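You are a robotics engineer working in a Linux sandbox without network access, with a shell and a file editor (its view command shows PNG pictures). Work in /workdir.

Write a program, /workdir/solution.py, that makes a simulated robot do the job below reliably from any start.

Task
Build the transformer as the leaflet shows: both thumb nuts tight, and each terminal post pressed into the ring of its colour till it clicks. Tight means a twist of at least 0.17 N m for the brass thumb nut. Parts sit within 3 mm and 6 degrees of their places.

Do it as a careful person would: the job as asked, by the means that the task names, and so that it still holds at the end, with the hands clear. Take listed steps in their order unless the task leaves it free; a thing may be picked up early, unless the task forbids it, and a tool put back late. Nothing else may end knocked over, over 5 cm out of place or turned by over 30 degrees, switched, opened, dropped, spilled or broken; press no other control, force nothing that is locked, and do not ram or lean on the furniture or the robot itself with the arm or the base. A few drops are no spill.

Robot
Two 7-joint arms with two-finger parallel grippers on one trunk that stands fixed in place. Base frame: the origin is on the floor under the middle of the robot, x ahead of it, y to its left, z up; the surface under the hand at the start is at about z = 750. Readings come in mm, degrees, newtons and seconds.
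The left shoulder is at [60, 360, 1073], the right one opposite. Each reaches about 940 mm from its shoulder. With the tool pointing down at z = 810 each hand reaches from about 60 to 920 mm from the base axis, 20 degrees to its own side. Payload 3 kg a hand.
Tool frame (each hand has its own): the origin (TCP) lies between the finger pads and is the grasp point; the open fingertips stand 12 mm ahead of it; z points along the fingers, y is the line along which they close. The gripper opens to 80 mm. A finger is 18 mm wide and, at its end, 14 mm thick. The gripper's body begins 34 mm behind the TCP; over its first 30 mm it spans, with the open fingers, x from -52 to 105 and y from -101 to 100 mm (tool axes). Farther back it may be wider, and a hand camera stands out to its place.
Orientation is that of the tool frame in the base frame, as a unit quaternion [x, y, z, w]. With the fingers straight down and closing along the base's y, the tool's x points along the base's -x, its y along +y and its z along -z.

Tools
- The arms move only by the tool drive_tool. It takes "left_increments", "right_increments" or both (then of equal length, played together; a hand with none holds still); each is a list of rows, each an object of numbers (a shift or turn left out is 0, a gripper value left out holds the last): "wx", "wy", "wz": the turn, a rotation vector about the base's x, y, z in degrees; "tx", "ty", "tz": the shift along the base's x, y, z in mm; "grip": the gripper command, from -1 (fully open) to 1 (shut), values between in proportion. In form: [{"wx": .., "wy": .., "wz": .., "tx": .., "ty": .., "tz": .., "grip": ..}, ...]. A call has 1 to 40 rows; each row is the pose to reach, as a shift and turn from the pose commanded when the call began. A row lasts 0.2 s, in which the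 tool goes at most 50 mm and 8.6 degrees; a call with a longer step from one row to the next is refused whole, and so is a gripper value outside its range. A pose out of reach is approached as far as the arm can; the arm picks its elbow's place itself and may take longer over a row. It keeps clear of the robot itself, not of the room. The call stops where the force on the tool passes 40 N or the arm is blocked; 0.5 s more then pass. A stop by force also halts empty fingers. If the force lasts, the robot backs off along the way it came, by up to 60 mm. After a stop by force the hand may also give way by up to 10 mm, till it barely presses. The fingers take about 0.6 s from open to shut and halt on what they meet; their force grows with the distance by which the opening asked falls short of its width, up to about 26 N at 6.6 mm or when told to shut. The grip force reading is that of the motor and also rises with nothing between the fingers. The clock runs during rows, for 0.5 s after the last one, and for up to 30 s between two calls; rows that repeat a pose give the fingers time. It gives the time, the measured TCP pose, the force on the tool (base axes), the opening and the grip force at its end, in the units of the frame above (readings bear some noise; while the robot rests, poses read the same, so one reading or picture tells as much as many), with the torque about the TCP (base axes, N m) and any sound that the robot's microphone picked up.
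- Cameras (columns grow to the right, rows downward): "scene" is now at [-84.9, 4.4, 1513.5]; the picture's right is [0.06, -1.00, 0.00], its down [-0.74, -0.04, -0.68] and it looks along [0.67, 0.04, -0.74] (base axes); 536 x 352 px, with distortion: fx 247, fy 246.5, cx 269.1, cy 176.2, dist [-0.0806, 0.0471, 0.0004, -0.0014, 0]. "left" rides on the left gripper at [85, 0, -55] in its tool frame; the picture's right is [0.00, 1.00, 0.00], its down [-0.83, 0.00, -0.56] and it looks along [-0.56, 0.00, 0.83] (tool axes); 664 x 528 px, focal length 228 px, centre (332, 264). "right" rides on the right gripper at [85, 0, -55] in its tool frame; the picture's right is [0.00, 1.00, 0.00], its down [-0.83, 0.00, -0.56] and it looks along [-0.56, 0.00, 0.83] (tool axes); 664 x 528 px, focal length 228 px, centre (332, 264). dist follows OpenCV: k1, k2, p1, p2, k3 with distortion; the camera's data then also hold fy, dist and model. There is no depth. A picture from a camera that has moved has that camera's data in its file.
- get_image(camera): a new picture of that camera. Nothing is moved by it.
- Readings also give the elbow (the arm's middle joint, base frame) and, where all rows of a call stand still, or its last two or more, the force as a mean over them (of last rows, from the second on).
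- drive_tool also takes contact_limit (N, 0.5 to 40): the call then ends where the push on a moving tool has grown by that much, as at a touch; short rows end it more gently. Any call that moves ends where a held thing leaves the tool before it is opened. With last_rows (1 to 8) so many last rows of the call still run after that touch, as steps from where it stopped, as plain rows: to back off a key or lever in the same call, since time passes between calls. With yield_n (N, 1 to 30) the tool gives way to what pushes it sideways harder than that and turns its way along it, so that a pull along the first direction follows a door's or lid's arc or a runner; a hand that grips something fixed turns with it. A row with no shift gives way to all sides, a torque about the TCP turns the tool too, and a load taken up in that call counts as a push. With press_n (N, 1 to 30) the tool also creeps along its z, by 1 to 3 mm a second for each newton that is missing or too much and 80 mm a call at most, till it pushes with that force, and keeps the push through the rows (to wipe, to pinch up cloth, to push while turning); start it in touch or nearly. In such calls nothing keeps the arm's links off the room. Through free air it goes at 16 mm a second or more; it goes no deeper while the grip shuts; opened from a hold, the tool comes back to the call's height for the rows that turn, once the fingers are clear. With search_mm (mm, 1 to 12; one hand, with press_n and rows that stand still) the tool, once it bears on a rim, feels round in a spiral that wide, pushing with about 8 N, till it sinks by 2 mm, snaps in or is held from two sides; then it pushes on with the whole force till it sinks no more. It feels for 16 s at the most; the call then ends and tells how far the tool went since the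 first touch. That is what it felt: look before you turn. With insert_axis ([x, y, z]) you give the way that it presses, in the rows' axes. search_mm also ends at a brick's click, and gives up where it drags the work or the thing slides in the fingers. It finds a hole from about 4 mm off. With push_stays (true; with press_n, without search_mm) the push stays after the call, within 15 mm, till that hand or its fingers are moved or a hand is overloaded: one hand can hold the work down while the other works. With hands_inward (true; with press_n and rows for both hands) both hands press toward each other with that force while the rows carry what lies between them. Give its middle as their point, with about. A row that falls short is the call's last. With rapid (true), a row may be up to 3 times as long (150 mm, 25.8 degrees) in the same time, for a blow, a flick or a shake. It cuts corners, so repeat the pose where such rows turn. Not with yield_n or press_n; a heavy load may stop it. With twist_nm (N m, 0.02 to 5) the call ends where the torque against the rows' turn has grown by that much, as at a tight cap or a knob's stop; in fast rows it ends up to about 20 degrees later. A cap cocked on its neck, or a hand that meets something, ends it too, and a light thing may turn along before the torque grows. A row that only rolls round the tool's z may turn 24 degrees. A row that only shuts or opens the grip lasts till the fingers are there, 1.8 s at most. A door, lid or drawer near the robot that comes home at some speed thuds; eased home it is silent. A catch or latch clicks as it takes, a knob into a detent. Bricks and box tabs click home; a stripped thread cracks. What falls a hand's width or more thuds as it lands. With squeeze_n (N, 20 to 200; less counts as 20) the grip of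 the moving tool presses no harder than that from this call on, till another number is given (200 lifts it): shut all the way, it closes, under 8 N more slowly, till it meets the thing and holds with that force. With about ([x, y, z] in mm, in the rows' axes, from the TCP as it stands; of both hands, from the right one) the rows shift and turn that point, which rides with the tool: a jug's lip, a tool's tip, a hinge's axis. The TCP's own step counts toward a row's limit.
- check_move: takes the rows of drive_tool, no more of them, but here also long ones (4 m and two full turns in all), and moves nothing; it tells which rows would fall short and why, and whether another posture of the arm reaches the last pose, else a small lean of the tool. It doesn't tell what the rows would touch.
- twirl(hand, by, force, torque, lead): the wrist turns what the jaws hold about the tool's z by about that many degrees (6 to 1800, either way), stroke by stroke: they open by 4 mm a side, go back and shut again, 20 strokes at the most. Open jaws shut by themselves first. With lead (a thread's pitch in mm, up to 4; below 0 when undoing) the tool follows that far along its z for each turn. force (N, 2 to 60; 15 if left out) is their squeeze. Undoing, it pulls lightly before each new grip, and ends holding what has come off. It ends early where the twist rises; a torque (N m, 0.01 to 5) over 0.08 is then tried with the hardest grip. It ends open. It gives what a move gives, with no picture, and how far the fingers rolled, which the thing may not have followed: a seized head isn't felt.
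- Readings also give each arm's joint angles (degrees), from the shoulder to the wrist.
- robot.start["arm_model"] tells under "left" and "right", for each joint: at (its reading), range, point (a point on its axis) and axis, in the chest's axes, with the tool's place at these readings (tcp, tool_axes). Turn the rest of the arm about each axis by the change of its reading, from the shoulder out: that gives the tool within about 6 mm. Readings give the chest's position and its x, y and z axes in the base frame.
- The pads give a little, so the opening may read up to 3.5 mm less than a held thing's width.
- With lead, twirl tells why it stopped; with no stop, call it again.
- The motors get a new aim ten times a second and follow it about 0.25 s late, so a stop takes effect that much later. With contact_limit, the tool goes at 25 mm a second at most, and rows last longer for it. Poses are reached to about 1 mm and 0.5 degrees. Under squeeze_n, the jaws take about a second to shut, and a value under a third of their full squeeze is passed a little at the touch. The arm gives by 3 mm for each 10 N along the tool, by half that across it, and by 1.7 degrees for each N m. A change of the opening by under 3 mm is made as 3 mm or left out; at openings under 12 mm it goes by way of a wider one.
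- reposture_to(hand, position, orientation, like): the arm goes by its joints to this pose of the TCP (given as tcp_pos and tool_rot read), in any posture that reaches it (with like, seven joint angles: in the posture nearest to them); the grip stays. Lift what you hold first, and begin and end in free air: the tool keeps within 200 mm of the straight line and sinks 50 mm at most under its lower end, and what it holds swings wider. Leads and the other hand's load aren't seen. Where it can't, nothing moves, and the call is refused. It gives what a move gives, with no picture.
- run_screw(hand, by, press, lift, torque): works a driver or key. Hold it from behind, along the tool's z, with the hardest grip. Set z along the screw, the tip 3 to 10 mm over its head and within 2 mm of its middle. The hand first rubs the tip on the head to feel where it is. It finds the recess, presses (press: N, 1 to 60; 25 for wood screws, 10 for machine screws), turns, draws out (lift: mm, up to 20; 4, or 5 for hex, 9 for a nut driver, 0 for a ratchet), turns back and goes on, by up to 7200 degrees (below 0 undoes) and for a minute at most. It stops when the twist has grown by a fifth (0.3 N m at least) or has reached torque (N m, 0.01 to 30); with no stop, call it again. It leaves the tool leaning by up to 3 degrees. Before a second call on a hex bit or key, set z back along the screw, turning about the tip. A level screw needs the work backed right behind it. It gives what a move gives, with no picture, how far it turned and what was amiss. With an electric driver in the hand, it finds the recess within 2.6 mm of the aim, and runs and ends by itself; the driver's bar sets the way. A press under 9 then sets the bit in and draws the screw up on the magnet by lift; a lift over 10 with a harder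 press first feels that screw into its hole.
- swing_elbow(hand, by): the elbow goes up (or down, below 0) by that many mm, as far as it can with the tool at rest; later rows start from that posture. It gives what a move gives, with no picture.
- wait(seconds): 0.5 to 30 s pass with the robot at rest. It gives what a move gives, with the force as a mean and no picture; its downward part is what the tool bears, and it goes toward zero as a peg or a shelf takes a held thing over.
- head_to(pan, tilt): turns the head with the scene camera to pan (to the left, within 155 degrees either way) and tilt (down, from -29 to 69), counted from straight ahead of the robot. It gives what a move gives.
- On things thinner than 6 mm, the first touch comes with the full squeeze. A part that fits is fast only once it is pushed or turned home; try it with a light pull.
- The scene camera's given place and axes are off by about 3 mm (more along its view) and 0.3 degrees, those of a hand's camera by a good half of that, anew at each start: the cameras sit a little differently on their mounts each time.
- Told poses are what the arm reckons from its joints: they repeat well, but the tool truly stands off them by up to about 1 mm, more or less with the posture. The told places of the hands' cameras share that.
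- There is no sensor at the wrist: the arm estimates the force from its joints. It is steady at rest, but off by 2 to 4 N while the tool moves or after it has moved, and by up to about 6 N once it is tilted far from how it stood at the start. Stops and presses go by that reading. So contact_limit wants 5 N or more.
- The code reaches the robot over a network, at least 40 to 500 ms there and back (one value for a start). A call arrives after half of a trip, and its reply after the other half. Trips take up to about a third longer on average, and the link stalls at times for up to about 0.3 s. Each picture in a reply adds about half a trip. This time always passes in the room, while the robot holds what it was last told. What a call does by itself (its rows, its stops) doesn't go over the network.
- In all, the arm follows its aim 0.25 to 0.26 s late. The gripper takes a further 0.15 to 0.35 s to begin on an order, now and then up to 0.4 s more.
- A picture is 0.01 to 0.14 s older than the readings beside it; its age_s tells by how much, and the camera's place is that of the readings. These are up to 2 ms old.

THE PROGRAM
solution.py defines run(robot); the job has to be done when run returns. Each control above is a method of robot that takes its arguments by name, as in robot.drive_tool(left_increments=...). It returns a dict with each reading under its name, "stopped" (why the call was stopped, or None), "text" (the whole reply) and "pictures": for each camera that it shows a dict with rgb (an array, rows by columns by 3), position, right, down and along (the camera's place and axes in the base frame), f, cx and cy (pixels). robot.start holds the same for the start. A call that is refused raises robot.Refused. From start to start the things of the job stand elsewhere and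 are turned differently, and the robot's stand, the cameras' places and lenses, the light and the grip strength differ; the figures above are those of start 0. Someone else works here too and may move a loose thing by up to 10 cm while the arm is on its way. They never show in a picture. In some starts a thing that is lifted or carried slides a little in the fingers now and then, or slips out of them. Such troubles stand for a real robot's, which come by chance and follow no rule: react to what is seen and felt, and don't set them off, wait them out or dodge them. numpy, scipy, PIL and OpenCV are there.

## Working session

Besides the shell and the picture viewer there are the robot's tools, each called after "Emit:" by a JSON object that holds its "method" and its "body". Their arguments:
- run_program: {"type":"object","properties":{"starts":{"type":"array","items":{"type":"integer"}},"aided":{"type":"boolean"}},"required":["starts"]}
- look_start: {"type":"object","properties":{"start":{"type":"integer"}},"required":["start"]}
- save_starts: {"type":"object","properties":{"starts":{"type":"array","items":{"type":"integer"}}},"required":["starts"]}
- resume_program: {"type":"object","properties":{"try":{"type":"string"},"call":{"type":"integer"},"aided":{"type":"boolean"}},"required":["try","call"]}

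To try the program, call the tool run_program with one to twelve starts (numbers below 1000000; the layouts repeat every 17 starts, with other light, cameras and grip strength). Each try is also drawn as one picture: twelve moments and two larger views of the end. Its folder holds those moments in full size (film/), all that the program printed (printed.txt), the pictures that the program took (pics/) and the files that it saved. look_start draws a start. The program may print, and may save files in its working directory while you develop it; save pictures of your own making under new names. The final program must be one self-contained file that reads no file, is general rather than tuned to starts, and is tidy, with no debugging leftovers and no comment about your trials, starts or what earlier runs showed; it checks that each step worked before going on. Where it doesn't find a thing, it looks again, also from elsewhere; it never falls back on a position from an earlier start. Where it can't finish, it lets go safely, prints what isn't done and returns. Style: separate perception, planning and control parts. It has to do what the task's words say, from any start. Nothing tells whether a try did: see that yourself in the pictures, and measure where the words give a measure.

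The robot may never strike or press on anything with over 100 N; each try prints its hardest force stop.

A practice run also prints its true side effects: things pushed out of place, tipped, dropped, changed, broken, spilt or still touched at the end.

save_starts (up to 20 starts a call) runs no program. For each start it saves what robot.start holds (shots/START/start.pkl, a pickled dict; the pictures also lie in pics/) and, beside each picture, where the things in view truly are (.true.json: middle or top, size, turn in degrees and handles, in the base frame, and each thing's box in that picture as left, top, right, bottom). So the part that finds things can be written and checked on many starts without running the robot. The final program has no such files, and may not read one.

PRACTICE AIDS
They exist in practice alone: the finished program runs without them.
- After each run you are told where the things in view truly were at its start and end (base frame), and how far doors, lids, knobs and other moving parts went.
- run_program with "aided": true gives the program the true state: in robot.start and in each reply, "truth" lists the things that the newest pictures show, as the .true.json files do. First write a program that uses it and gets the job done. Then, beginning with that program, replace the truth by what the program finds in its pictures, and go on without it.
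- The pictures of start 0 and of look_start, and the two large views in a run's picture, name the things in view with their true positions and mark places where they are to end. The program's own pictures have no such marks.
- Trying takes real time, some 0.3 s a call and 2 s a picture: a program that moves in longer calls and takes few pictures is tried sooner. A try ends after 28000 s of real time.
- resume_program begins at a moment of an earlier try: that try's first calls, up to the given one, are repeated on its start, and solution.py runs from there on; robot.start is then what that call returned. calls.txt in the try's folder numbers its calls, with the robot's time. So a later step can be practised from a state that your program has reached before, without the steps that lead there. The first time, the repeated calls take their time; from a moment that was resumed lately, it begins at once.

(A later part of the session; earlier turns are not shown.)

```bash
cd /workdir && cat src/m_arm* src/n_hand* src/o_build*
```

```text
# ----------------------------------------------------------------------------
# Control: one arm
# ----------------------------------------------------------------------------

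ROW_KEYS = ("tx", "ty", "tz", "wx", "wy", "wz")
TOUCH = 14.0


class Trouble(Exception):
    """A step did not work; the message says what was seen or felt."""


class Lost(Trouble):
    """A thing is not where it was."""

    def __init__(self, thing):
        super().__init__(f"the {thing.kind.name} is not where it was")
        self.thing = thing


def between(start, end, share):
    swing = to_rotvec(end[:3, :3] @ start[:3, :3].T)
    return pose(start[:3, 3] + share * (end[:3, 3] - start[:3, 3]), from_rotvec(share * swing) @ start[:3, :3])


def subdivide(start, waypoints, step, swing):
    poses = []
    for end in waypoints:
        length, angle = distance(start, end)
        count = max(1, int(np.ceil(max(length / step, angle / swing) - 1e-6)))
        poses += [between(start, end, (k + 1) / count) for k in range(count)]
        start = end
    return poses


class Arm:
    """Moves one arm to poses of the base frame and keeps its newest readings."""

    def __init__(self, robot, name):
        self.robot, self.name = robot, name
        self.side = 1 if name == "left" else -1
        self.mount, self.wood = CAMERA_MOUNT, None
        self._read(robot.start)
        self.aim = self.tool

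    def _read(self, reply):
        def reading(key):
            return reply[f"{self.name}_{key}"]
        self.reply = reply
        self.tool = pose(reading("tcp_pos"), Rotation.from_quat(reading("tool_rot")).as_matrix())
        self.elbow = np.array(reading("elbow"), float)
        self.opening = float(reading("opening"))
        self.joints = np.array(reading("joint angles"), float)

    def _rows(self, poses, opening=None):
        rows = []
        for target in poses:
            change = np.r_[target[:3, 3] - self.aim[:3, 3], to_rotvec(target[:3, :3] @ self.aim[:3, :3].T)]
            rows.append(dict(zip(ROW_KEYS, map(float, change))))
            if opening is not None:
                rows[-1]["grip"] = float(np.clip(1 - 2 * opening / FULL_OPENING, -1, 1))
        return {f"{self.name}_increments": rows}

    def drive(self, poses, opening=None, **options):
        """One call with these poses as its rows. Returns why it was stopped, or None."""
        self._read(self.robot.drive_tool(**self._rows(poses, opening), **options))
        stopped = self.reply["stopped"]
        if stopped and "row's line" in stopped:
            self.aim = min(subdivide(self.aim, poses, 0.1, 0.5), key=lambda p: sum(distance(p, self.tool)))
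        else:
            self.aim = self.tool if stopped or "press_n" in options else poses[-1]
        return stopped

    def move(self, *waypoints, opening=None, step=40.0, swing=8.0, **options):
        """Go through the waypoints in straight lines. Returns why it was stopped, or None."""
        poses = subdivide(self.aim, waypoints, step, swing)
        while poses:
            count = sum(1 for _ in itertools.takewhile(lambda p: distance(p, self.aim)[1] < 170, poses[:40]))
            stopped = self.drive(poses[:count], opening, **options)
            if stopped:
                return stopped
            poses = poses[count:]
        return None

    def go_through(self, *waypoints, **options):
        """As move, where nothing is expected in the way."""
        stopped = self.move(*waypoints, **options)
        if stopped:
            raise Trouble(f"the {self.name} arm was stopped: {stopped}")
        length, angle = distance(self.tool, self.aim)
        if length > 6 or angle > 3:
            raise Trouble(f"the {self.name} arm fell short by {length:.0f} mm and {angle:.0f} degrees")

    def feel_to(self, target, step=5.0):
        """Go slowly toward a pose. Returns False if it met something twice on the way."""
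        return any(not self.move(target, step=step, contact_limit=TOUCH) for _ in range(2))

    def settle(self, target, tolerance):
        """Come down on a pose and make up for what the sticking joints leave undone.
        Returns the offset of the aim that holds the tool there."""
        offset = error = np.zeros(3)
        for attempt in range(4):
            offset = offset - 0.7 * error
            if attempt:
                self.go_through(shifted(raised(target, 6), offset))
            if not self.feel_to(shifted(target, offset)):
                raise Trouble(f"the {self.name} hand met something {self.tool[2, 3] - target[2, 3]:.0f} mm early")
            error = self.tool[:3, 3] - target[:3, 3]
            if norm(error * (1, 1, 0.35)) < tolerance:
                break
            if norm(error) > 6:
                raise Trouble(f"the {self.name} hand stays {norm(error):.0f} mm off its aim")
        return offset

    def press(self, force, rows=2, **options):
        """Creep straight down till the tool bears with this force."""
        self.drive([self.aim] * rows, press_n=force, insert_axis=[0, 0, -1], **options)

    def twirl(self, degrees, **options):
        """Returns how far the fingers rolled, and why they stopped early or else None."""
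        self._read(self.robot.twirl(hand=self.name, by=float(degrees), **options))
        self.aim = self.tool
        return float(re.search(r"fingers rolled: (-?[\d.]+)", self.reply["text"]).group(1)), self.reply["stopped"]

    def keep_elbow_up(self):
        if Posture(self.side, self.tool).swivel(self.elbow) > 35:
            self._read(self.robot.swing_elbow(hand=self.name, by=200))

    def set_opening(self, opening):
        self.drive([self.aim], opening)

    def look(self):
        picture = self.robot.get_image(camera=self.name)["pictures"][self.name]
        return View(picture, self.opening, self.mount, self.wood)

    def calibrate(self):
        view = self.look()
        self.mount, self.wood = calibrate_camera(view)[0], view.wood


# ----------------------------------------------------------------------------
# Control: what a hand does with the parts
# ----------------------------------------------------------------------------

LOOK_HEIGHT = 55.0
THREAD_PITCH, FREE_TURNS = 1.0, 5.2
POST_FORCE = 26.0


class Hand(Arm):
    """An arm at work on the bench; it keeps the world up to date with what it sees."""

    def __init__(self, robot, name, world):
        super().__init__(robot, name)
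        self.world = world
        self.held = self.hold = self.grip = None
        self.home = pose((470, self.side * 520, 1070), hand_down(180))

    def go(self, target, opening=None):
        """Go up, across and down to a pose, clear of all that is known."""
        load = self.held and (self.held.kind.shape, self.hold)
        way = route(self.side, self.aim, target, max(self.opening, opening or 0), self.world.obstacles([self.held]), load)
        if not way:
            raise Trouble(f"the {self.name} arm has no clear way")
        rise, descent = subdivide(self.aim, way[:1], 20, 8), subdivide(way[-1], [target], 20, 8)
        if opening is not None and way[0][2, 3] > self.aim[2, 3] + 1:
            self.go_through(*rise)
            rise = []
        self.go_through(*rise, *way[1:], *descent, opening=opening, step=45)
        self.keep_elbow_up()

    def park(self):
        if distance(self.aim, self.home)[0] > 5:
            self.go(self.home)

    def look_over(self, point, height):
        """A view of a point from the robot's side, with the tool at this height."""
        x, y = np.clip(point[:2] - (40, 0), (400, -600), (760, 500))
        self.go(pose((x, y, height), hand_down(180)), FULL_OPENING)
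        return self.look()

    def sight_core(self):
        """Take a view, and fit the core to it."""
        view = self.look()
        if self.held:
            self.check_hold(view)
        if not self.world.follow_core(view, [(self.held.kind.shape, view.tool @ self.hold)] if self.held else []):
            raise Lost(self.world.core)
        return view

    def take(self, thing, grip):
        """Grip a thing. Returns False, without touching it, if it lies elsewhere by now."""
        planned, rest, self.grip = thing.base @ grip.tool, thing.rest, grip
        self.go(raised(planned, LOOK_HEIGHT), grip.opening)
        view = self.look()
        if not (self.world.follow(thing, view, 30 + thing.kind.shape.radius) or self.world.follow(thing, view, 220)):
            raise Lost(thing)
        target = thing.base @ grip.tool
        if thing.rest is not rest or max(distance(target, planned)) > 6:
            return False
        self.go_through(raised(target, 30), step=20)
        self.settle(target, 0.8)
        error = (inverse(target) @ self.tool)[:3, 3] * (1, 0, 1)
        self.set_opening(0)
        if not grip.width - 4.5 < self.opening < grip.width + 2:
            raise Trouble(f"the jaws read {self.opening:.0f} mm on the {thing.kind.name}")
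        self.held, self.hold = thing, shifted(grip.hold, -error)
        return True

    def check_hold(self, view):
        hold, quality = hold_seen(self.held.kind, self.hold, view)
        if quality < 0.4:
            raise Trouble(f"the {self.held.kind.name} does not show in the jaws as it was taken")
        self.hold = hold

    def let_go(self, opening):
        """Open the jaws and rise to where the camera sees what they held."""
        self.held = None
        self.set_opening(opening)
        self.go_through(raised(self.aim, LOOK_HEIGHT), step=15)

    def lay_down(self, tool):
        """Set the held thing on what lies under it, at about this pose of the tool."""
        thing, grip = self.held, self.grip
        self.go(raised(tool, 30))
        self.hold = hold_seen(thing.kind, self.hold, self.look())[0]
        sunk = np.diff([apply(tool @ hold, thing.kind.shape.corners)[:, 2].min() for hold in (self.hold, grip.hold)])[0]
        self.settle(raised(tool, 0.5 + max(sunk, 0)), 1.0)
        self.let_go(grip.opening)

    def set_down(self, base):
        thing = self.held
        self.lay_down(base @ self.grip.laying)
        thing.frame = base @ thing.rest.pose

    def drag(self, trail):
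        thing = self.held
        stopped = self.move(*(tool for tool, _ in trail), step=10, swing=4)
        thing.frame = min(trail, key=lambda stop: distance(stop[0], self.tool)[0])[1] @ thing.rest.pose
        self.let_go(self.grip.opening)
        if stopped:
            raise Trouble(f"the {thing.kind.name} would not slide: {stopped}")

    def back_out(self):
        """After trouble: put a held thing back where it was taken, and clear the work."""
        thing = self.held
        self.move(self.tool)
        if thing and self.opening < self.grip.width - 6:
            self.held, thing.frame = None, flat(*self.tool[:2, 3], TABLE, 0) @ thing.rest.pose
            raise Lost(thing)
        if thing:
            self.lay_down(thing.base @ self.grip.tool)
        elif self.grip:
            self.let_go(max(self.opening, self.grip.opening))

    def height_over(self, seat):
        """How high the held part is, counted as the seat's height is."""
        return (inverse(self.world.support(seat)) @ self.tool @ self.hold)[2, 3]

    def bring_over(self, seat, yaw):
        """Hold the part just over what guides it. Returns the tool pose for any height of it."""
        def tool(height):
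            return seat.tool(self.world.support(seat), self.hold, yaw, height)

        lookout = tool(seat.entry + (65 if seat.on_board else 25))
        self.go(lookout @ pose((0, 55 * np.sign(-lookout[0, 1]) * (seat.kind is BOARD), 0)))
        self.sight_core()
        self.go_through(tool(seat.entry + 16), step=15)
        offset = self.settle(tool(seat.entry + 4), 0.45)
        return lambda height: shifted(tool(height), offset)

    def slip_on(self, seat, yaw):
        """Slide the held part down its limb or rods, and let it go."""
        tool = self.bring_over(seat, yaw)
        self.feel_to(tool(seat.entry - 11), step=1.5)
        if self.height_over(seat) > seat.entry - 6:
            self.press(8, search_mm=4)
            if self.height_over(seat) > seat.entry - 6:
                raise Trouble(f"the {seat.kind.name} does not go on")
        for _ in range(2):
            above = self.height_over(seat) - seat.lowest(self.hold)
            if above > 2.5:
                self.feel_to(raised(self.aim, -above))
        self.let_go(self.grip.width + 9)

    def screw_on(self, seat, yaw):
        """Set the held nut on its rod and run it down till it nearly bears."""
        tool = self.bring_over(seat, yaw)
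        self.feel_to(tool(seat.entry - 5), step=1.5)
        if self.height_over(seat) > seat.entry - 0.5:
            self.press(8, search_mm=3)
        self.held, left = None, 360 * FREE_TURNS
        while left > 30:
            rolled, stopped = self.twirl(min(left, 1800), force=15, torque=0.07, lead=THREAD_PITCH)
            left = 0 if stopped or rolled < 10 else left - rolled
        self.let_go(self.grip.width + 9)

    def tighten(self, seat, hold, yaw, torque):
        """Turn a nut down till its twist reaches the torque. Returns the degrees that this took."""
        def tool():
            return seat.tool(self.world.support(seat), hold, yaw, seat.height + 0.5)

        if distance(self.aim, raised(tool(), LOOK_HEIGHT))[0] > 8:
            self.go(raised(tool(), LOOK_HEIGHT), 40)
        self.sight_core()
        self.go_through(raised(tool(), 22), step=15)
        self.settle(tool(), 0.6)
        total = 0
        for _ in range(4):
            rolled, stopped = self.twirl(900, force=15, torque=torque, lead=THREAD_PITCH)
            total += rolled
            if stopped:
                break
        self.let_go(40)
        if "torque asked" not in (stopped or ""):
            raise Trouble(f"the nut does not come tight: {stopped}")
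        return total

    def plug_in(self, seat, yaw):
        """Stand the held post in its socket, and let it go."""
        tool = self.bring_over(seat, yaw)
        self.feel_to(tool(seat.lowest(self.hold)), step=1.5)
        if self.height_over(seat) > seat.entry - 2.5:
            self.press(8, search_mm=3)
            if self.height_over(seat) > seat.entry - 2.5:
                raise Trouble(f"the {seat.kind.name} does not find its socket")
        self.let_go(self.grip.width + 7)

    def press_home(self, seat):
        """Press a part down with the fingertips, astride of the limb or rod that it is on.
        Returns whether a click was heard."""
        top = seat.height + seat.kind.shape.corners[:, 2].max() + FINGERTIP
        opening = 26 if seat.on_limb else 9 if seat.kind is SLEEVE else 0

        def tool(yaw, above):
            return self.world.support(seat) @ pose((seat.x, 0, top + above), hand_down(yaw))

        yaws = [180 * (seat.x < 0)] if seat.on_limb else [0, 180]
        yaw = min(yaws, key=lambda yaw: Posture(self.side, tool(yaw, 0)).strain)
        self.go(tool(yaw, seat.entry - seat.height + 35), opening)
        above = self.world.height_seen(seat, self.sight_core())
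        if above is None:
            raise Lost(seat.part)
        self.settle(tool(yaw, above + 6), 0.8)
        self.press(POST_FORCE if seat.on_board else 8, rows=10)
        clicked = "click" in self.reply["text"]
        self.go_through(tool(yaw, seat.entry - seat.height + 35), step=15)
        return clicked


# ----------------------------------------------------------------------------
# The job
# ----------------------------------------------------------------------------

SURVEY_SPOTS = {1: ((500, 380), (760, 380), (740, 110), (500, 110)), -1: ((500, -440), (760, -440), (740, -160), (500, -160))}
SURVEY_HEIGHT = 980.0


class Builder:
    """Works through the leaflet with one hand at a time."""

    def __init__(self, robot):
        self.world = World()
        self.hands = {1: Hand(robot, "left", self.world), -1: Hand(robot, "right", self.world)}
        self.seats, self.working = leaflet_seats(), self.hands[1]

    def hand(self, side):
        """The hand of one side, once the other is out of its way."""
        self.hands[-side].park()
        self.working = self.hands[side]
        return self.working

    def hand_for(self, point):
        return self.hand(1 if point[1] > -30 else -1)

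    def get_ready(self):
        for hand in self.hands.values():
            hand.go_through(pose((450, hand.side * 400, 1050), hand_down(180)), opening=FULL_OPENING)
            hand.calibrate()
        self.survey()

    def survey(self):
        views = []
        for side, spots in SURVEY_SPOTS.items():
            hand = self.hands[side]
            for spot in spots:
                hand.go_through(pose((*spot, SURVEY_HEIGHT), hand_down(180)), opening=FULL_OPENING)
                views.append(hand.look())
            hand.go_through(hand.home)
        self.world.survey(views)
        core = self.world.core
        if core.frame is None or not self.world.follow_core(self.hand_for(core.middle).look_over(core.middle, 940)):
            raise Trouble("the core is not to be seen")

    def find_again(self, thing):
        view = self.hand_for(thing.middle).look_over(thing.middle, 960)
        if not self.world.follow(thing, view, 200):
            raise Trouble(f"the {thing.kind.name} is not to be seen")

    def advance(self, seat):
        """Make one move toward filling a seat."""
        parts = [thing for thing in self.world.loose() if thing.kind is seat.kind and thing.frame is not None]
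        plan = next_move(self.world, parts, seat)
        if not plan:
            raise Trouble(f"there is no way to get at the {seat.kind.name}")
        hand, thing = self.hand(plan.side), plan.thing
        if not hand.take(thing, plan.grip):
            return
        if plan.trail:
            hand.drag(plan.trail)
        elif plan.spot is not None:
            hand.set_down(plan.spot)
            if not self.world.follow(thing, hand.look(), 60 + thing.kind.shape.radius):
                raise Lost(thing)
        else:
            self.put_on(hand, seat)

    def put_on(self, hand, seat):
        thing, world = hand.held, self.world
        yaw = Planner(world, thing, seat).seating(hand.side, hand.hold, hand.grip.width)[1]
        (hand.plug_in if seat.on_board else hand.screw_on if seat.kind is NUT else hand.slip_on)(seat, yaw)
        world.build_in(thing, world.support(seat) @ flat(seat.x, 0, seat.height, yaw))
        seat.part = thing
        if seat.on_board:
            hand.press_home(seat)
        above = world.height_seen(seat, hand.look())

    def tighten(self, seat, torque):
        grip = fitting_grips(NUT, NUT.rests[0])[0]
        planner = Planner(self.world, seat.part, seat)
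        ways = {side: planner.seating(side, grip.hold, 40) for side in self.hands}
        side = min(ways, key=lambda side: ways[side][0] + 15 * (side != self.working.side))
        return self.hand(side).tighten(seat, grip.hold, ways[side][1], torque)

    def recover(self, trouble):
        hand = self.working
        try:
            if not isinstance(trouble, Lost):
                self.world.mishaps.append((hand.side, hand.aim))
            if hand.held or not isinstance(trouble, Lost):
                hand.back_out()
        except Lost as lost:
            trouble = lost
        if isinstance(trouble, Lost):
            self.find_again(trouble.thing)

    def fill(self, seat):
        troubles = 0
        for _ in range(16):
            if seat.part:
                return
            try:
                self.advance(seat)
            except Trouble as trouble:
                troubles += 1
                if troubles > 5:
                    raise
                self.recover(trouble)
        raise Trouble(f"the {seat.kind.name} is not in its place")

    def post_seats(self):
        board = self.world.board
        view = self.hand_for(board.middle).look_over(board.middle, 960)
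        colours = self.world.follow_core(view) and self.world.ring_colours(view)
        if not colours:
            raise Trouble("the colours of the board's rings are not to be made out")
        return [Seat(POSTS[colour], x, BOARD_THICKNESS, BOARD_THICKNESS + PIN_LENGTH) for colour, x in zip(colours, SOCKET_X)]

    def build(self):
        if self.world.bench is None:
            self.get_ready()
        for seat in self.seats:
            self.fill(seat)
        if not self.seats[-1].on_board:
            first, second = self.seats[-2:]
            for seat, torque in ((second, 0.07), (first, 0.24), (second, 0.24), (first, 0.24)):
                self.tighten(seat, torque)
            self.seats += self.post_seats()
        for seat in self.seats:
            self.fill(seat)
        for hand in self.hands.values():
            hand.park()


def run(robot):
    Builder(robot).build()
```

```bash
cd /workdir && cat dev.py cp.py ed.py load.py
```

```text
# ---- development logging (not part of the final program)
import pickle, time, traceback
np.set_printoptions(precision=1, suppress=True, linewidth=200)
_LOG = open('log.txt', 'w', buffering=1)
_N = [0]
def _log(*a): print(*a, file=_LOG)
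class _Robot:
    def __init__(s, r): s.r, s.start, s.Refused = r, r.start, r.Refused
    def __getattr__(s, k):
        def call(**kw):
            rep = getattr(s.r, k)(**kw); _N[0] += 1
            if k == 'get_image':
                _log(f'  #{_N[0]} image', kw['camera'])
                if 'truth' in rep: _log('   TRUTH', [t for t in rep['truth'] if 'nut' in t['name'] or 'post' in t['name']])
                return rep
            if k == 'twirl' and kw['by'] > 1700: _log([q for q in rep if not re.match('left|right', q)])
            h = kw.get('hand') or ('left' if 'left_increments' in kw else 'right')
            rows = kw.get(h + '_increments', [])
            o = {a: b for a, b in kw.items() if a not in ('hand', h + '_increments', 'insert_axis')}
            extra = [l[:150] for l in rep['text'].split('\n') if l and not re.match(r'(left|right|chest|head|time|stopped|stops so)', l)]
            if 'time' in rep:
                _log(f'  #{_N[0]} t{rep["time"]:.0f} {h[0]}', k if k != 'drive_tool' else f'{len(rows)}r', o or '', np.array(rep[h + '_tcp_pos']), 'F', np.array(rep[h + '_contact_force']), 'op', rep[h + '_opening'],
                     ('STOP ' + rep['stopped'][:170]) if rep['stopped'] else '', *extra)
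                if k == 'drive_tool' and not rep['stopped'] and not o and _B:
                    a = [x for x in _B[0].hands.values() if x.name == h][0]
                    if norm(a.aim[:3, 3] + [rows[-1][q] for q in ROW_KEYS[:3]] - rep[h + '_tcp_pos']) > 6:
                        _log('   SHORT', rep[h + '_joint angles'], s.r.check_move(**{h + '_increments': [{}]})['text'][:300]); _N[0] += 1
            return rep
        return call
def _wrap(cls, name, before=None, after=None):
    f = getattr(cls, name)
    def g(*a, **k):
        if before: _log(before(*a, **k))
        r = f(*a, **k)
        if after: _log(after(r, *a, **k))
        return r
    setattr(cls, name, g)
def _fr(f): return f'{f[:3,3]} {heading(f[:,0]):.1f}' if f is not None else 'None'
_wrap(World, 'follow', after=lambda r, w, t, v, reach, *a: f' follow {t.kind.name} {reach:.0f} {r} q{t.quality:.2f} {_fr(t.base)} rest{t.kind.rests.index(t.rest)}')
_wrap(World, 'follow_core', after=lambda r, w, *a: f' core {r} q{w.core.quality:.2f} {_fr(w.core.frame)}')
_wrap(World, 'height_seen', after=lambda r, w, seat, *a: f' seen_on q{seat.part.quality:.2f} {r if r is None else round(r,1)}')
_wrap(Hand, 'tighten', before=lambda h, s, *a: f'TIGHTEN {h.name} {s.x} {a[1:]}')
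_wrap(Hand, 'press_home', before=lambda h, s, *a: f'PRESS', after=lambda r, *a: f' clicked {r}')
_wrap(World, 'survey', after=lambda r, w, *a: '\n'.join(f' {t.kind.name} q{t.quality:.2f} {_fr(t.frame)}' for t in w.things))
_wrap(World, 'ring_colours', after=lambda r, *a: f' rings {r}')
_wrap(Arm, 'settle', after=lambda r, a, t, *x: f' settled err {a.tool[:3,3]-t[:3,3]} off {r}')
_wrap(Hand, 'height_over', after=lambda r, h, s: f' height {r:.1f} (seat {s.height} entry {s.entry})')
_wrap(Hand, 'take', before=lambda h, t, g: f'TAKE {h.name} {t.kind.name} {_fr(t.base)} yaw{g.yaw} l{g.lean} s{g.skew} r{g.roll} a{g.along} g{g.gap} j{h.joints}')
_wrap(Hand, 'set_down', before=lambda h, b, *a: f'DOWN {_fr(b)}')
_wrap(Hand, 'bring_over', before=lambda h, s, y: f'OVER x{s.x} yaw{y}', after=lambda r, h, s, y: f' joints {h.joints}')
_hs = hold_seen
def hold_seen(kind, hold, view):
    r = _hs(kind, hold, view)
    _log(f' hold q{r[1]:.2f} {r[0][:3,3]} d{r[0][:3,3]-hold[:3,3]} {to_rotvec(r[0][:3,:3]@hold[:3,:3].T)}'); return r
_T = Trouble.__init__
def _ti(s, m): _log('TROUBLE', m); Exception.__init__(s, m)
Trouble.__init__ = _ti
_B = []
def _dump(b):
    w = b.world; ix = lambda t: None if t is None else w.things.index(t)
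    return dict(things=[(t.frame, t.rest and t.kind.rests.index(t.rest), t.seat, t.quality) for t in w.things], fixtures=[t.frame for t in w.fixtures],
                bench=None, parts=[ix(s.part) for s in b.seats],
                hands={k: (h.mount, h.wood, h.aim, h.opening, ix(h.held), h.hold) for k, h in b.hands.items()})
_STATES = {}
_look = Arm.look
def _lk(a):
    v = _look(a); _STATES[_N[0]] = dict(_dump(_B[0]), hand=a.side); return v
Arm.look = _lk
_adv = Builder.advance
def _advance(b, seat):
    _log(f'ADVANCE after #{_N[0]} {seat.kind.name} x{seat.x}'); _STATES[-_N[0]] = _dump(b); _adv(b, seat)
Builder.advance = _advance
_init = Builder.__init__
RESUME = None
def _bi(b, robot):
    _init(b, robot); _B.append(b)
    if RESUME:
        import base64, zlib
        n, st, bare = pickle.loads(zlib.decompress(base64.b64decode(RESUME))); w = b.world; _N[0] = n
        for t, (f, r, s, q) in zip(w.things, st['things']): t.frame, t.rest, t.seat, t.quality = f, None if r is None else t.kind.rests[r], s, q
        w.fixtures = [Thing(BLOCK, f, BLOCK.rests[0]) for f in st['fixtures']]
        m = w.bench = BenchMap.__new__(BenchMap); m.grid = area_grid(BENCH_AREA, MAP_STEP, TABLE); m.bare = bare
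        m.room = ndimage.distance_transform_edt(m.bare) * MAP_STEP; m.points = m._obstacles()
        if len(st['parts']) > len(b.seats): b.seats += [Seat(POSTS[c], x, 8, 18) for c, x in zip(POST_COLOURS, SOCKET_X)]
        for s, p in zip(b.seats, st['parts']): s.part = None if p is None else w.things[p]
        for k, h in b.hands.items(): h.mount, h.wood, h.aim = st['hands'][k][:3]
Builder.__init__ = _bi
_run = run
def run(robot):
    try: _run(_Robot(robot))
    except Exception: _log(traceback.format_exc()); print(traceback.format_exc()[-300:])
    finally: pickle.dump((_STATES, _B[0].world.bench and _B[0].world.bench.bare), open('states.pkl', 'wb'))
from load import *
import os
def pic(run,n):
    "n: number of the call in log.txt"
    imgs=[(int(m.group(1)),m.group(2)) for m in re.finditer(r'#(\d+) image (\w+)',open(f'/workdir/runs/{run}/log.txt').read())]
    fs=[f for f in sorted(glob.glob(f'/workdir/runs/{run}/pics/*.png')) if not os.path.basename(f).startswith('000')]
    if len(fs)!=len(imgs): fs=fs[len(fs)-len(imgs):]
    f=fs[[i for i,_ in imgs].index(n)]
    p=json.load(open(f[:-4]+'.json')); p['rgb']=cv2.imread(f)[:,:,::-1]
    return p
def state(run,n):
    S,bare=pickle.load(open(f'/workdir/runs/{run}/states.pkl','rb')); st=S[n]; w=World()
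    for t,(f,r,s,q) in zip(w.things,st['things']): t.frame,t.rest,t.seat,t.quality=f,None if r is None else t.kind.rests[r],s,q
    w.fixtures=[Thing(BLOCK,f,BLOCK.rests[0]) for f in st['fixtures']]
    if bare is not None:
        m=w.bench=BenchMap.__new__(BenchMap); m.grid=area_grid(BENCH_AREA,MAP_STEP,TABLE); m.bare=bare
        m.room=ndimage.distance_transform_edt(m.bare)*MAP_STEP; m.points=m._obstacles()
    return w,st
def view(run,n):
    w,st=state(run,n); mount,wood,aim,op,held,hold=st['hands'][st['hand']]
    return View(pic(run,n),op,mount,wood),w,(None if held is None else w.things[held]),hold
def crop(p,box=(150,60,514,400),z=1.5):
    return cv2.resize(gam(p['rgb'][box[1]:box[3],box[0]:box[2],::-1]),None,fx=z,fy=z,interpolation=cv2.INTER_CUBIC)[::-1,::-1]
if __name__=='__main__':
    ns=sys.argv[2:]; tile([crop(pic(sys.argv[1],int(n)),z=1.2 if len(ns)>4 else 1.7) for n in ns],3 if len(ns)>4 else 2)
def sub(f,a,b,n=1):
    f=f if '.py' in f else [x for x in __import__('glob').glob('/workdir/src/*.py') if x.split('/')[-1].startswith(f+'_')][0]
    s=open(f).read(); assert s.count(a)==n,(f,a,s.count(a)); open(f,'w').write(s.replace(a,b))
def cut(f,a,b,new):
    "replace from a up to (not including) b; b=None: to the end"
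    f=f if '.py' in f else [x for x in __import__('glob').glob('/workdir/src/*.py') if x.split('/')[-1].startswith(f+'_')][0]
    s=open(f).read(); assert s.count(a)==1,(f,a,s.count(a)); i=s.index(a); j=len(s) if b is None else s.index(b,i+1); open(f,'w').write(s[:i]+new+s[j:])
import glob,pickle,json,sys
for _f in sorted(glob.glob('/workdir/src/*.py')): exec(compile(open(_f).read(),_f,'exec'))
np.set_printoptions(precision=2,suppress=True,linewidth=160)
def gam(im,g=0.7): return (255*(np.clip(im,0,255)/255.)**g).astype('u1')
def draw(view,edges_list,z=4,pad=15,size=None):
    P=[view.project(e.points) for e in edges_list]; A=np.vstack(P)
    lo=np.maximum(np.floor(A.min(0)-pad),0).astype(int); hi=np.minimum(np.ceil(A.max(0)+pad),[664,528]).astype(int)
    if (hi-lo).min()<5: lo=np.array([0,0]);hi=np.array([664,528])
    if size: z=size/max(hi-lo)
    im=gam(cv2.resize(view.rgb[lo[1]:hi[1],lo[0]:hi[0],::-1],None,fx=z,fy=z,interpolation=cv2.INTER_CUBIC))
    for p,c in zip(P,[(255,0,255),(255,255,0),(0,255,0),(0,0,255)]*9):
        for q in p: cv2.circle(im,tuple(np.clip(np.round(((q-lo+.5)*z-.5)*16),-1e6,1e6).astype(int)),18,c,-1,shift=4)
    return im[::-1,::-1]
def tile(ims,n,name='v.png'):
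    h=max(i.shape[0] for i in ims); w=max(i.shape[1] for i in ims)
    out=np.zeros((h*((len(ims)+n-1)//n),w*n,3),'u1')
    for k,i in enumerate(ims): out[k//n*h:k//n*h+i.shape[0],k%n*w:k%n*w+i.shape[1]]=i
    cv2.imwrite(name,out)
def shots(run):
    return [(c,o['tag'],o['pictures'][c],o['read'][c+'_opening'],o) for c,o in pickle.load(open(f'runs/{run}/shots.pkl','rb'))]
```

```bash
cd /workdir && for s in 0 5; do echo "=== $s"; ./lg 014_start$s 200 | grep -v TRUTH | tail -32; done
```

```text
=== 0
    tool = self.bring_over(seat, yaw)
  File "solution.py", line 1860, in g
    r = f(*a, **k)
  File "solution.py", line 1605, in bring_over
    self.sight_core()
    ~~~~~~~~~~~~~~~^^
  File "solution.py", line 1526, in sight_core
    raise Lost(self.world.core)
<run_path>.Lost: the core is not where it was

During handling of the above exception, another exception occurred:

Traceback (most recent call last):
  File "solution.py", line 1916, in run
    try: _run(_Robot(robot))
         ~~~~^^^^^^^^^^^^^^^
  File "solution.py", line 1824, in run
    Builder(robot).build()
    ~~~~~~~~~~~~~~~~~~~~^^
  File "solution.py", line 1811, in build
    self.fill(seat)
    ~~~~~~~~~^^^^^^
  File "solution.py", line 1796, in fill
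    self.recover(trouble)
    ~~~~~~~~~~~~^^^^^^^^^
  File "solution.py", line 1783, in recover
    self.find_again(trouble.thing)
    ~~~~~~~~~~~~~~~^^^^^^^^^^^^^^^
  File "solution.py", line 1736, in find_again
    raise Trouble(f"the {thing.kind.name} is not to be seen")
<run_path>.Trouble: the core is not to be seen

=== 5
    tool = self.bring_over(seat, yaw)
  File "solution.py", line 1860, in g
    r = f(*a, **k)
  File "solution.py", line 1605, in bring_over
    self.sight_core()
    ~~~~~~~~~~~~~~~^^
  File "solution.py", line 1526, in sight_core
    raise Lost(self.world.core)
<run_path>.Lost: the core is not where it was

During handling of the above exception, another exception occurred:

Traceback (most recent call last):
  File "solution.py", line 1916, in run
    try: _run(_Robot(robot))
         ~~~~^^^^^^^^^^^^^^^
  File "solution.py", line 1824, in run
    Builder(robot).build()
    ~~~~~~~~~~~~~~~~~~~~^^
  File "solution.py", line 1811, in build
    self.fill(seat)
    ~~~~~~~~~^^^^^^
  File "solution.py", line 1796, in fill
    self.recover(trouble)
    ~~~~~~~~~~~~^^^^^^^^^
  File "solution.py", line 1783, in recover
    self.find_again(trouble.thing)
    ~~~~~~~~~~~~~~~^^^^^^^^^^^^^^^
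  File "solution.py", line 1736, in find_again
    raise Trouble(f"the {thing.kind.name} is not to be seen")
<run_path>.Trouble: the core is not to be seen
```

```bash
cd /workdir && for s in 2 9; do echo "=== $s"; grep -v TRUTH runs/014_start$s/log.txt | cut -c1-220 | tail -48; done
```

```text
=== 2
  File "solution.py", line 1759, in put_on
    (hand.plug_in if seat.on_board else hand.screw_on if seat.kind is NUT else hand.slip_on)(seat, yaw)
    ~~~~~~~~~~~~~~~~~~~~~~~~~~~~~~~~~~~~~~~~~~~~~~~~~~~~~~~~~~~~~~~~~~~~~~~~~~~~~~~~~~~~~~~~^^^^^^^^^^^
  File "solution.py", line 1612, in slip_on
    tool = self.bring_over(seat, yaw)
  File "solution.py", line 1860, in g
    r = f(*a, **k)
  File "solution.py", line 1605, in bring_over
    self.sight_core()
    ~~~~~~~~~~~~~~~^^
  File "solution.py", line 1524, in sight_core
    self.check_hold(view)
    ~~~~~~~~~~~~~~~^^^^^^
  File "solution.py", line 1551, in check_hold
    raise Trouble(f"the {self.held.kind.name} does not show in the jaws as it was taken")
<run_path>.Trouble: the sleeve does not show in the jaws as it was taken

During handling of the above exception, another exception occurred:

Traceback (most recent call last):
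  File "solution.py", line 1916, in run
    try: _run(_Robot(robot))
         ~~~~^^^^^^^^^^^^^^^
  File "solution.py", line 1824, in run
    Builder(robot).build()
    ~~~~~~~~~~~~~~~~~~~~^^
  File "solution.py", line 1811, in build
    self.fill(seat)
    ~~~~~~~~~^^^^^^
  File "solution.py", line 1796, in fill
    self.recover(trouble)
    ~~~~~~~~~~~~^^^^^^^^^
  File "solution.py", line 1779, in recover
    hand.back_out()
    ~~~~~~~~~~~~~^^
  File "solution.py", line 1590, in back_out
    self.lay_down(thing.base @ self.grip.tool)
    ~~~~~~~~~~~~~^^^^^^^^^^^^^^^^^^^^^^^^^^^^^
  File "solution.py", line 1563, in lay_down
    self.go(raised(tool, 30))
    ~~~~~~~^^^^^^^^^^^^^^^^^^
  File "solution.py", line 1507, in go
    self.go_through(*rise, *way[1:], *descent, opening=opening, step=45)
    ~~~~~~~~~~~~~~~^^^^^^^^^^^^^^^^^^^^^^^^^^^^^^^^^^^^^^^^^^^^^^^^^^^^^
  File "solution.py", line 1430, in go_through
    raise Trouble(f"the {self.name} arm fell short by {length:.0f} mm and {angle:.0f} degrees")
<run_path>.Trouble: the right arm fell short by 6 mm and 0 degrees

=== 9
    (hand.plug_in if seat.on_board else hand.screw_on if seat.kind is NUT else hand.slip_on)(seat, yaw)
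    ~~~~~~~~~~~~~~~~~~~~~~~~~~~~~~~~~~~~~~~~~~~~~~~~~~~~~~~~~~~~~~~~~~~~~~~~~~~~~~~~~~~~~~~~^^^^^^^^^^^
  File "solution.py", line 1612, in slip_on
    tool = self.bring_over(seat, yaw)
  File "solution.py", line 1860, in g
    r = f(*a, **k)
  File "solution.py", line 1607, in bring_over
    offset = self.settle(tool(seat.entry + 4), 0.45)
  File "solution.py", line 1860, in g
    r = f(*a, **k)
  File "solution.py", line 1443, in settle
    self.go_through(shifted(raised(target, 6), offset))
    ~~~~~~~~~~~~~~~^^^^^^^^^^^^^^^^^^^^^^^^^^^^^^^^^^^^
  File "solution.py", line 1430, in go_through
    raise Trouble(f"the {self.name} arm fell short by {length:.0f} mm and {angle:.0f} degrees")
<run_path>.Trouble: the left arm fell short by 8 mm and 0 degrees

During handling of the above exception, another exception occurred:

Traceback (most recent call last):
  File "solution.py", line 1916, in run
    try: _run(_Robot(robot))
         ~~~~^^^^^^^^^^^^^^^
  File "solution.py", line 1824, in run
    Builder(robot).build()
    ~~~~~~~~~~~~~~~~~~~~^^
  File "solution.py", line 1811, in build
    self.fill(seat)
    ~~~~~~~~~^^^^^^
  File "solution.py", line 1796, in fill
    self.recover(trouble)
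    ~~~~~~~~~~~~^^^^^^^^^
  File "solution.py", line 1779, in recover
    hand.back_out()
    ~~~~~~~~~~~~~^^
  File "solution.py", line 1590, in back_out
    self.lay_down(thing.base @ self.grip.tool)
    ~~~~~~~~~~~~~^^^^^^^^^^^^^^^^^^^^^^^^^^^^^
  File "solution.py", line 1563, in lay_down
    self.go(raised(tool, 30))
    ~~~~~~~^^^^^^^^^^^^^^^^^^
  File "solution.py", line 1507, in go
    self.go_through(*rise, *way[1:], *descent, opening=opening, step=45)
    ~~~~~~~~~~~~~~~^^^^^^^^^^^^^^^^^^^^^^^^^^^^^^^^^^^^^^^^^^^^^^^^^^^^^
  File "solution.py", line 1427, in go_through
    raise Trouble(f"the {self.name} arm was stopped: {stopped}")
<run_path>.Trouble: the left arm was stopped: stopped in row 8 (left hand): the force on the tool passed its limit at 40 N (the readings are from after the stop); the commanded pose is now the measured one
```

```bash
cd /workdir && for s in 0 5 2 9; do echo "=== $s"; grep -v TRUTH runs/014_start$s/log.txt | sed '/^Traceback/,$d' | awk '/ADVANCE.*sleeve/{p=1} p' | cut -c1-200 | tail -42; done
```

```text
=== 0
  #231 t432 l 2r {'contact_limit': 14.0} [648.4 146.3 893.2] F [ 1.1 -0.1 -0.5] op 18.0 STOP stopped in row 2 (left hand): the force on the tool changed by as much as was asked; the commanded pose now
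  #232 t434 l 2r {'contact_limit': 14.0} [648.4 146.3 893. ] F [ 0.7 -0.2 -0.6] op 18.0 STOP stopped in row 2 (left hand): the force on the tool changed by as much as was asked; the commanded pose now
  #233 t435 l 1r  [648.4 146.3 893.1] F [ 1.4 -0.3 -0.5] op 29.1 
  #234 t436 l 4r  [649.  146.  948.4] F [-1.2 -0.4 -1.7] op 29.1 
  #235 image left
 seen_on q0.00 None
ADVANCE after #235 sleeve x76.0
TAKE left sleeve [ 531.8 -222.9  750. ] -0.0 yaw15 l0.0 s0.0 r0.0 a0 g7 j[  1.9  23.1  20.1 107.  -11.   53.3 -18.2]
  #236 t442 l 17r  [ 533.9 -220.   820.4] F [-0.9 -1.2 -0.6] op 34.2 
  #237 t443 l swing_elbow {'by': 200} [ 533.9 -219.9  820.4] F [ 0.1 -0.7 -0.8] op 34.2 
  #238 image left
 follow sleeve 42 True q0.81 [ 532.9 -221.7  750. ] -0.3 rest0
  #239 t445 l 2r  [ 535.4 -219.   794.5] F [ 0.1  0.7 -0.5] op 34.2 
  #240 t446 l 6r {'contact_limit': 14.0} [ 535.4 -218.9  765.1] F [0.2 0.9 0.7] op 34.2 
  #241 t447 l 1r  [ 533.1 -220.4  770.8] F [ 0.5 -0.2 -1.8] op 34.2 
  #242 t448 l 2r {'contact_limit': 14.0} [ 533.2 -220.7  765.1] F [ 0.9  0.2 -0.2] op 34.2 
  #243 t449 l 1r  [ 533.  -221.2  770.9] F [-0.8  0.3 -0.1] op 34.2 
  #244 t450 l 2r {'contact_limit': 14.0} [ 533.5 -221.2  764.5] F [-1.5 -0.1 -0.5] op 34.2 
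 settled err [ 0.6  0.5 -0.5] off [-2.  -2.6 -0.1]
  #245 t452 l 1r  [ 533.4 -221.2  764.4] F [-1.5 -0.1 -0.2] op 19.0 
OVER x76.0 yaw165
  #246 t456 l 14r  [648.2   4.2 918.4] F [-1.7 -0.5 -1.1] op 19.0 
  #247 image left
 hold q0.74 [-0.7  0.1 14.5] d[-0.   0.1  0. ] [-0.  0. -0.]
 core False q0.00 [647.1  72.3 750.4] -90.8
TROUBLE the core is not where it was
  #248 t457 l 1r  [650.3   6.8 918.5] F [-0.4 -1.1  0.1] op 19.0 
  #249 t460 l 12r  [ 535.4 -219.2  794.3] F [-1.3  0.3 -0.8] op 19.0 
  #250 image left
 hold q0.76 [-0.4  0.1 14.4] d[ 0.3  0.  -0.1] [0.  1.8 0. ]
  #251 t462 l 6r {'contact_limit': 14.0} [ 535.5 -218.8  765.7] F [-1.4  0.8 -0.3] op 19.0 
  #252 t463 l 1r  [ 533.9 -221.2  771.4] F [-1.   0.8 -2. ] op 19.0 
  #253 t464 l 2r {'contact_limit': 14.0} [ 533.7 -220.8  764.7] F [ 0.   0.4 -0.8] op 19.0 
  #254 t465 l 1r  [ 532.8 -221.6  771.9] F [-1.1  0.3 -1.4] op 19.0 
  #255 t466 l 2r {'contact_limit': 14.0} [ 533.1 -221.7  766.2] F [ 0.   0.2 -0.7] op 19.0 
 settled err [ 0.2 -0.   0.7] off [-2.4 -2.6  0.4]
  #256 t468 l 1r  [ 533.1 -221.6  765.9] F [ 0.1  0.2 -0.8] op 34.0 
  #257 t469 l 4r  [ 533.1 -221.3  821.5] F [-0.8 -0.8 -1.6] op 34.0 
  #258 t475 l 23r  [609.8  75.2 960.1] F [-1.5 -0.4 -1.8] op 80.1 
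  #259 image left
 follow core 200 False q0.00 [647.1  72.3 750.4] -90.8 rest0
TROUBLE the core is not to be seen
=== 5
  #233 t439 r 11r {'contact_limit': 14.0} [688.2  42.4 904.8] F [0.6 0.2 2.1] op 18.1 STOP stopped in row 11 (right hand): the force on the tool changed by as much as was asked; the commanded pose now
  #234 t441 r 7r {'contact_limit': 14.0} [687.   42.4 904. ] F [ 0.1 -1.   2.1] op 18.1 STOP stopped in row 7 (right hand): the force on the tool changed by as much as was asked; the commanded pose no
 height 144.2 (seat 111.0 entry 141.0)
  #235 t447 r 2r {'press_n': 8, 'search_mm': 4} [685.1  40.2 876. ] F [-1.  -0.5  4.4] op 18.1 STOP stopped in row 2 (right hand): it sank and bears again, or is held from two sides; the commanded pos
 height 115.6 (seat 111.0 entry 141.0)
 height 115.6 (seat 111.0 entry 141.0)
  #236 t447 r 1r {'contact_limit': 14.0} [685.3  40.3 875. ] F [-2.7  0.1  8.4] op 18.1 
 height 114.6 (seat 111.0 entry 141.0)
  #237 t448 r 1r {'contact_limit': 14.0} [685.4  40.3 874.8] F [-5.4 -2.3 14.1] op 18.1 
  #238 t450 r 1r  [685.2  40.  876.2] F [0.3 0.2 0.6] op 28.9 
   SHORT [33.3, 46.1, -1.2, 79.0, 1.9, 52.7, -19.0] every row is in reach
  #240 t452 r 4r  [685.2  40.  921.3] F [-0.1 -0.3  1.1] op 28.9 
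  #241 image right
 seen_on q0.22 None
ADVANCE after #241 sleeve x76.0
TAKE right sleeve [ 805.1 -137.5  750. ] 0.9 yaw285 l0.0 s0.0 r0.0 a0 g7 j[ 33.3  42.7  -1.1  77.8   1.6  57.7 -18.8]
  #242 t456 r 11r  [ 805.2 -137.4  819.5] F [-0.1 -0.7  1.6] op 34.0 
  #243 image right
 follow sleeve 42 True q0.81 [ 806.4 -138.8  750. ] 0.7 rest0
  #244 t457 r 2r  [ 806.1 -139.1  793.8] F [ 0.5 -0.9  3.3] op 34.0 
  #245 t459 r 6r {'contact_limit': 14.0} [ 806.2 -139.   763.4] F [0.2 0.8 1.4] op 34.0 
 settled err [-0.2 -0.2 -1.6] off [0. 0. 0.]
  #246 t460 r 1r  [ 806.6 -138.1  763.8] F [0.3 0.4 1.2] op 18.8 
OVER x76.0 yaw345
  #247 t465 r 18r  [ 701.  -111.9  930.9] F [-0.1 -0.4  1.4] op 18.8 
  #248 image right
 hold q0.77 [-0.2  0.  13.3] d[-0.1  0.  -0.1] [0. 0. 0.]
 core False q0.11 [694.2 -34.9 748.8] -85.0
TROUBLE the core is not where it was
  #249 t466 r 1r  [ 701. -112.  930.] F [-0.3 -0.4  1.4] op 18.8 
  #250 t470 r 17r  [ 806.2 -139.   793.9] F [-0.7 -1.3  0.7] op 18.8 
  #251 image right
 hold q0.74 [-0.3  0.  13.5] d[-0.1  0.   0.1] [-0.  0. -0.]
  #252 t472 r 6r {'contact_limit': 14.0} [ 806.  -138.6  764.3] F [0.9 0.3 0.4] op 18.4 
 settled err [-0.4  0.2 -1.2] off [0. 0. 0.]
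  #253 t474 r 1r  [ 806.  -138.7  764.5] F [0.9 0.4 0.6] op 33.4 
  #254 t475 r 4r  [ 806.2 -139.6  819.4] F [-0.4  0.6  0.6] op 33.4 
  #255 t476 r 2r  [ 806.9 -138.5  856.3] F [-1.3 -1.6  0.6] op 33.4 
  #256 t480 r 15r  [654.1 -34.8 958.9] F [0.  0.5 1.3] op 80.0 
  #257 image right
 follow core 200 False q0.11 [694.2 -34.9 748.8] -85.0 rest0
TROUBLE the core is not to be seen
=== 2
  #257 t456 l 11r  [602.9 178.7 795.2] F [ 0.7 -0.2  0.7] op 17.9 
  #258 image left
 hold q0.93 [ 3.1 -0.  15.1] d[ 3.2 -0.   0.2] [ 0.  10.7 -0. ]
  #259 t458 l 6r {'contact_limit': 14.0} [603.2 178.3 767.7] F [ 1.2  0.2 -0.1] op 17.9 
  #260 t459 l 1r  [602.9 179.3 773.1] F [ 0.5 -0.8 -0.9] op 17.9 
  #261 t460 l 2r {'contact_limit': 14.0} [603.3 179.2 767.6] F [-0.1  0.5 -0.1] op 17.9 
 settled err [ 0.1 -0.2  0.2] off [ 0.   0.7 -0.2]
  #262 t461 l 1r  [603.3 179.2 767.5] F [-0.1  0.4  0. ] op 33.9 
  #263 t463 l 4r  [603.  179.4 822.4] F [ 0.1 -0.6 -0.6] op 33.9 
ADVANCE after #263 sleeve x-76.0
  #264 t468 l 21r  [ 469.8  519.5 1070.7] F [ 0.9 -0.9  1.4] op 33.9 
TAKE right sleeve [603.2 179.4 750. ] -0.3 yaw150 l0.0 s0.0 r0.0 a0 g7 j[  5.4 -20.5 -25.  137.8  -9.8  61.4 -13.5]
  #265 t475 r 31r  [603.  178.7 825.4] F [0.3 1.  0.6] op 34.1 
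  #266 image right
 follow sleeve 42 True q0.83 [601.3 179.9 750. ] -0.6 rest0
  #267 t477 r 2r  [601.4 179.8 801.1] F [0.3 1.3 0.7] op 34.1 
   SHORT [45.7, 59.8, -1.2, 65.2, 1.1, 55.0, 74.8] every row is in reach
TROUBLE the right arm fell short by 6 mm and 0 degrees
  #269 t478 r 1r  [601.4 179.3 806.4] F [ 0.9  1.1 -0.3] op 34.1 
  #270 t478 r 1r  [601.4 179.4 806.3] F [ 0.9  1.1 -0.2] op 34.1 
  #271 t480 r 4r  [601.5 179.2 861.2] F [ 0.8  0.2 -1.3] op 34.1 
ADVANCE after #271 sleeve x-76.0
TAKE right sleeve [601.3 179.9 750. ] -0.6 yaw345 l0.0 s0.0 r0.0 a0 g7 j[45.8 53.8 -1.3 66.9  1.1 59.3 74.8]
  #272 t486 r 22r  [601.9 178.9 845.3] F [0.9 0.4 1.3] op 34.1 
  #273 t487 r 5r  [601.5 179.2 825.7] F [ 0.4  0.  -0.3] op 34.1 
  #274 image right
 follow sleeve 42 True q0.85 [602.5 179.7 750. ] -0.3 rest0
  #275 t489 r 2r  [602.2 179.2 799.9] F [0.3 0.7 0.4] op 34.1 
  #276 t491 r 6r {'contact_limit': 14.0} [602.6 179.2 770.5] F [ 0.3  0.8 -0.4] op 34.1 
  #277 t491 r 1r  [602.7 180.2 772.9] F [ 0.2  0.5 -1. ] op 34.1 
  #278 t492 r 2r {'contact_limit': 14.0} [602.8 180.  766.5] F [ 0.3  0.8 -0.3] op 34.1 
 settled err [0.3 0.3 1.5] off [-0.1  0.4 -3.9]
  #279 t494 r 1r  [602.8 180.  766.5] F [ 0.5  0.7 -0.3] op 18.9 
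OVER x-76.0 yaw330
  #280 t499 r 20r  [656.1  84.  915.6] F [0.  0.5 0.9] op 17.9 
  #281 image right
 hold q0.34 [-0.2 -0.1 19.4] d[ 0.  -0.1  2.9] [ 0. -0.  0.]
TROUBLE the sleeve does not show in the jaws as it was taken
  #282 t500 r 1r  [656.   83.2 921.3] F [ 0.1  1.5 -0.9] op 17.9 
  #283 t505 r 18r  [602.7 178.9 801.3] F [0.9 0.6 0.6] op 17.9 
   SHORT [27.6, 63.9, 27.8, 64.0, -29.2, 58.5, -107.5] every row is in reach
TROUBLE the right arm fell short by 6 mm and 0 degrees
=== 9
ADVANCE after #208 sleeve x-76.0
TAKE left sleeve [ 576.5 -184.5  750. ] -1.2 yaw15 l0.0 s0.0 r0.0 a0 g7 j[  0.6  46.2  43.2  86.5 -34.3  61.  -36.9]
  #209 t434 l 12r  [ 575.7 -184.1  820.2] F [ 0.6 -0.9  0.5] op 33.8 
  #210 t436 l swing_elbow {'by': 200} [ 576.7 -184.7  820.3] F [-0.2 -0.5  0.3] op 33.8 
  #211 image left
 follow sleeve 42 True q0.78 [ 575.9 -184.3  750. ] -1.2 rest0
  #212 t438 l 2r  [ 576.2 -184.5  794.8] F [ 1.  -1.1  1.5] op 33.8 
  #213 t440 l 6r {'contact_limit': 14.0} [ 575.6 -184.5  764.8] F [ 1.3 -0.8  0.2] op 33.8 
 settled err [-0.3 -0.2 -0.2] off [0. 0. 0.]
  #214 t441 l 1r  [ 575.6 -184.5  764.8] F [ 1.3 -0.7  0. ] op 19.2 
OVER x-76.0 yaw210
  #215 t446 l 20r  [645.2  45.  929.8] F [ 0.3 -0.3  0.4] op 19.2 
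  #216 image left
 hold q0.77 [ 0.7  0.  15.1] d[0.4 0.  0.3] [-0.   2.2 -0. ]
 core True q0.57 [646.6 -28.  750.6] -89.1
  #217 t448 l 2r  [645.2  44.2 905.7] F [-0.6  1.1  6.8] op 19.2 
  #218 t450 l 3r {'contact_limit': 14.0} [646.3  45.3 896.5] F [ 1.  -1.1  1.8] op 19.2 STOP stopped in row 3 (left hand): the force on the tool changed by as much as was asked; the commanded pose now
  #219 t451 l 1r {'contact_limit': 14.0} [646.2  45.2 896.5] F [-0.9  2.5 10.6] op 19.2 
  #220 t452 l 1r  [646.2  45.2 896.4] F [1.8 1.1 4.8] op 19.2 
  #221 t453 l 2r {'contact_limit': 14.0} [646.2  45.2 896.3] F [-2.3  3.4 15.1] op 19.2 
  #222 t454 l 1r  [646.1  45.3 896.1] F [1.8 3.4 9.9] op 19.2 
  #223 t456 l 2r {'contact_limit': 14.0} [646.   45.3 896. ] F [-1.5  5.7 18.4] op 19.2 
  #224 t457 l 1r  [646.1  45.4 895.9] F [ 0.9  4.1 13.1] op 19.2 
   SHORT [27.3, 30.9, 0.9, 102.4, 0.2, 44.4, -15.9] every row is in reach
TROUBLE the left arm fell short by 8 mm and 0 degrees
  #226 t458 l 1r  [646.2  45.4 896. ] F [ 1.3 -0.4  2.1] op 19.2 
  #227 t460 l 18r  [600.9  37.6 889.5] F [ 5.9 -1.9  0.6] op 18.0 STOP stopped in row 8 (left hand): the force on the tool passed its limit at 40 N (the readings are from after the stop); the commande
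TROUBLE the left arm was stopped: stopped in row 8 (left hand): the force on the tool passed its limit at 40 N (the readings are from after the stop); the commanded pose is now the measured one
```

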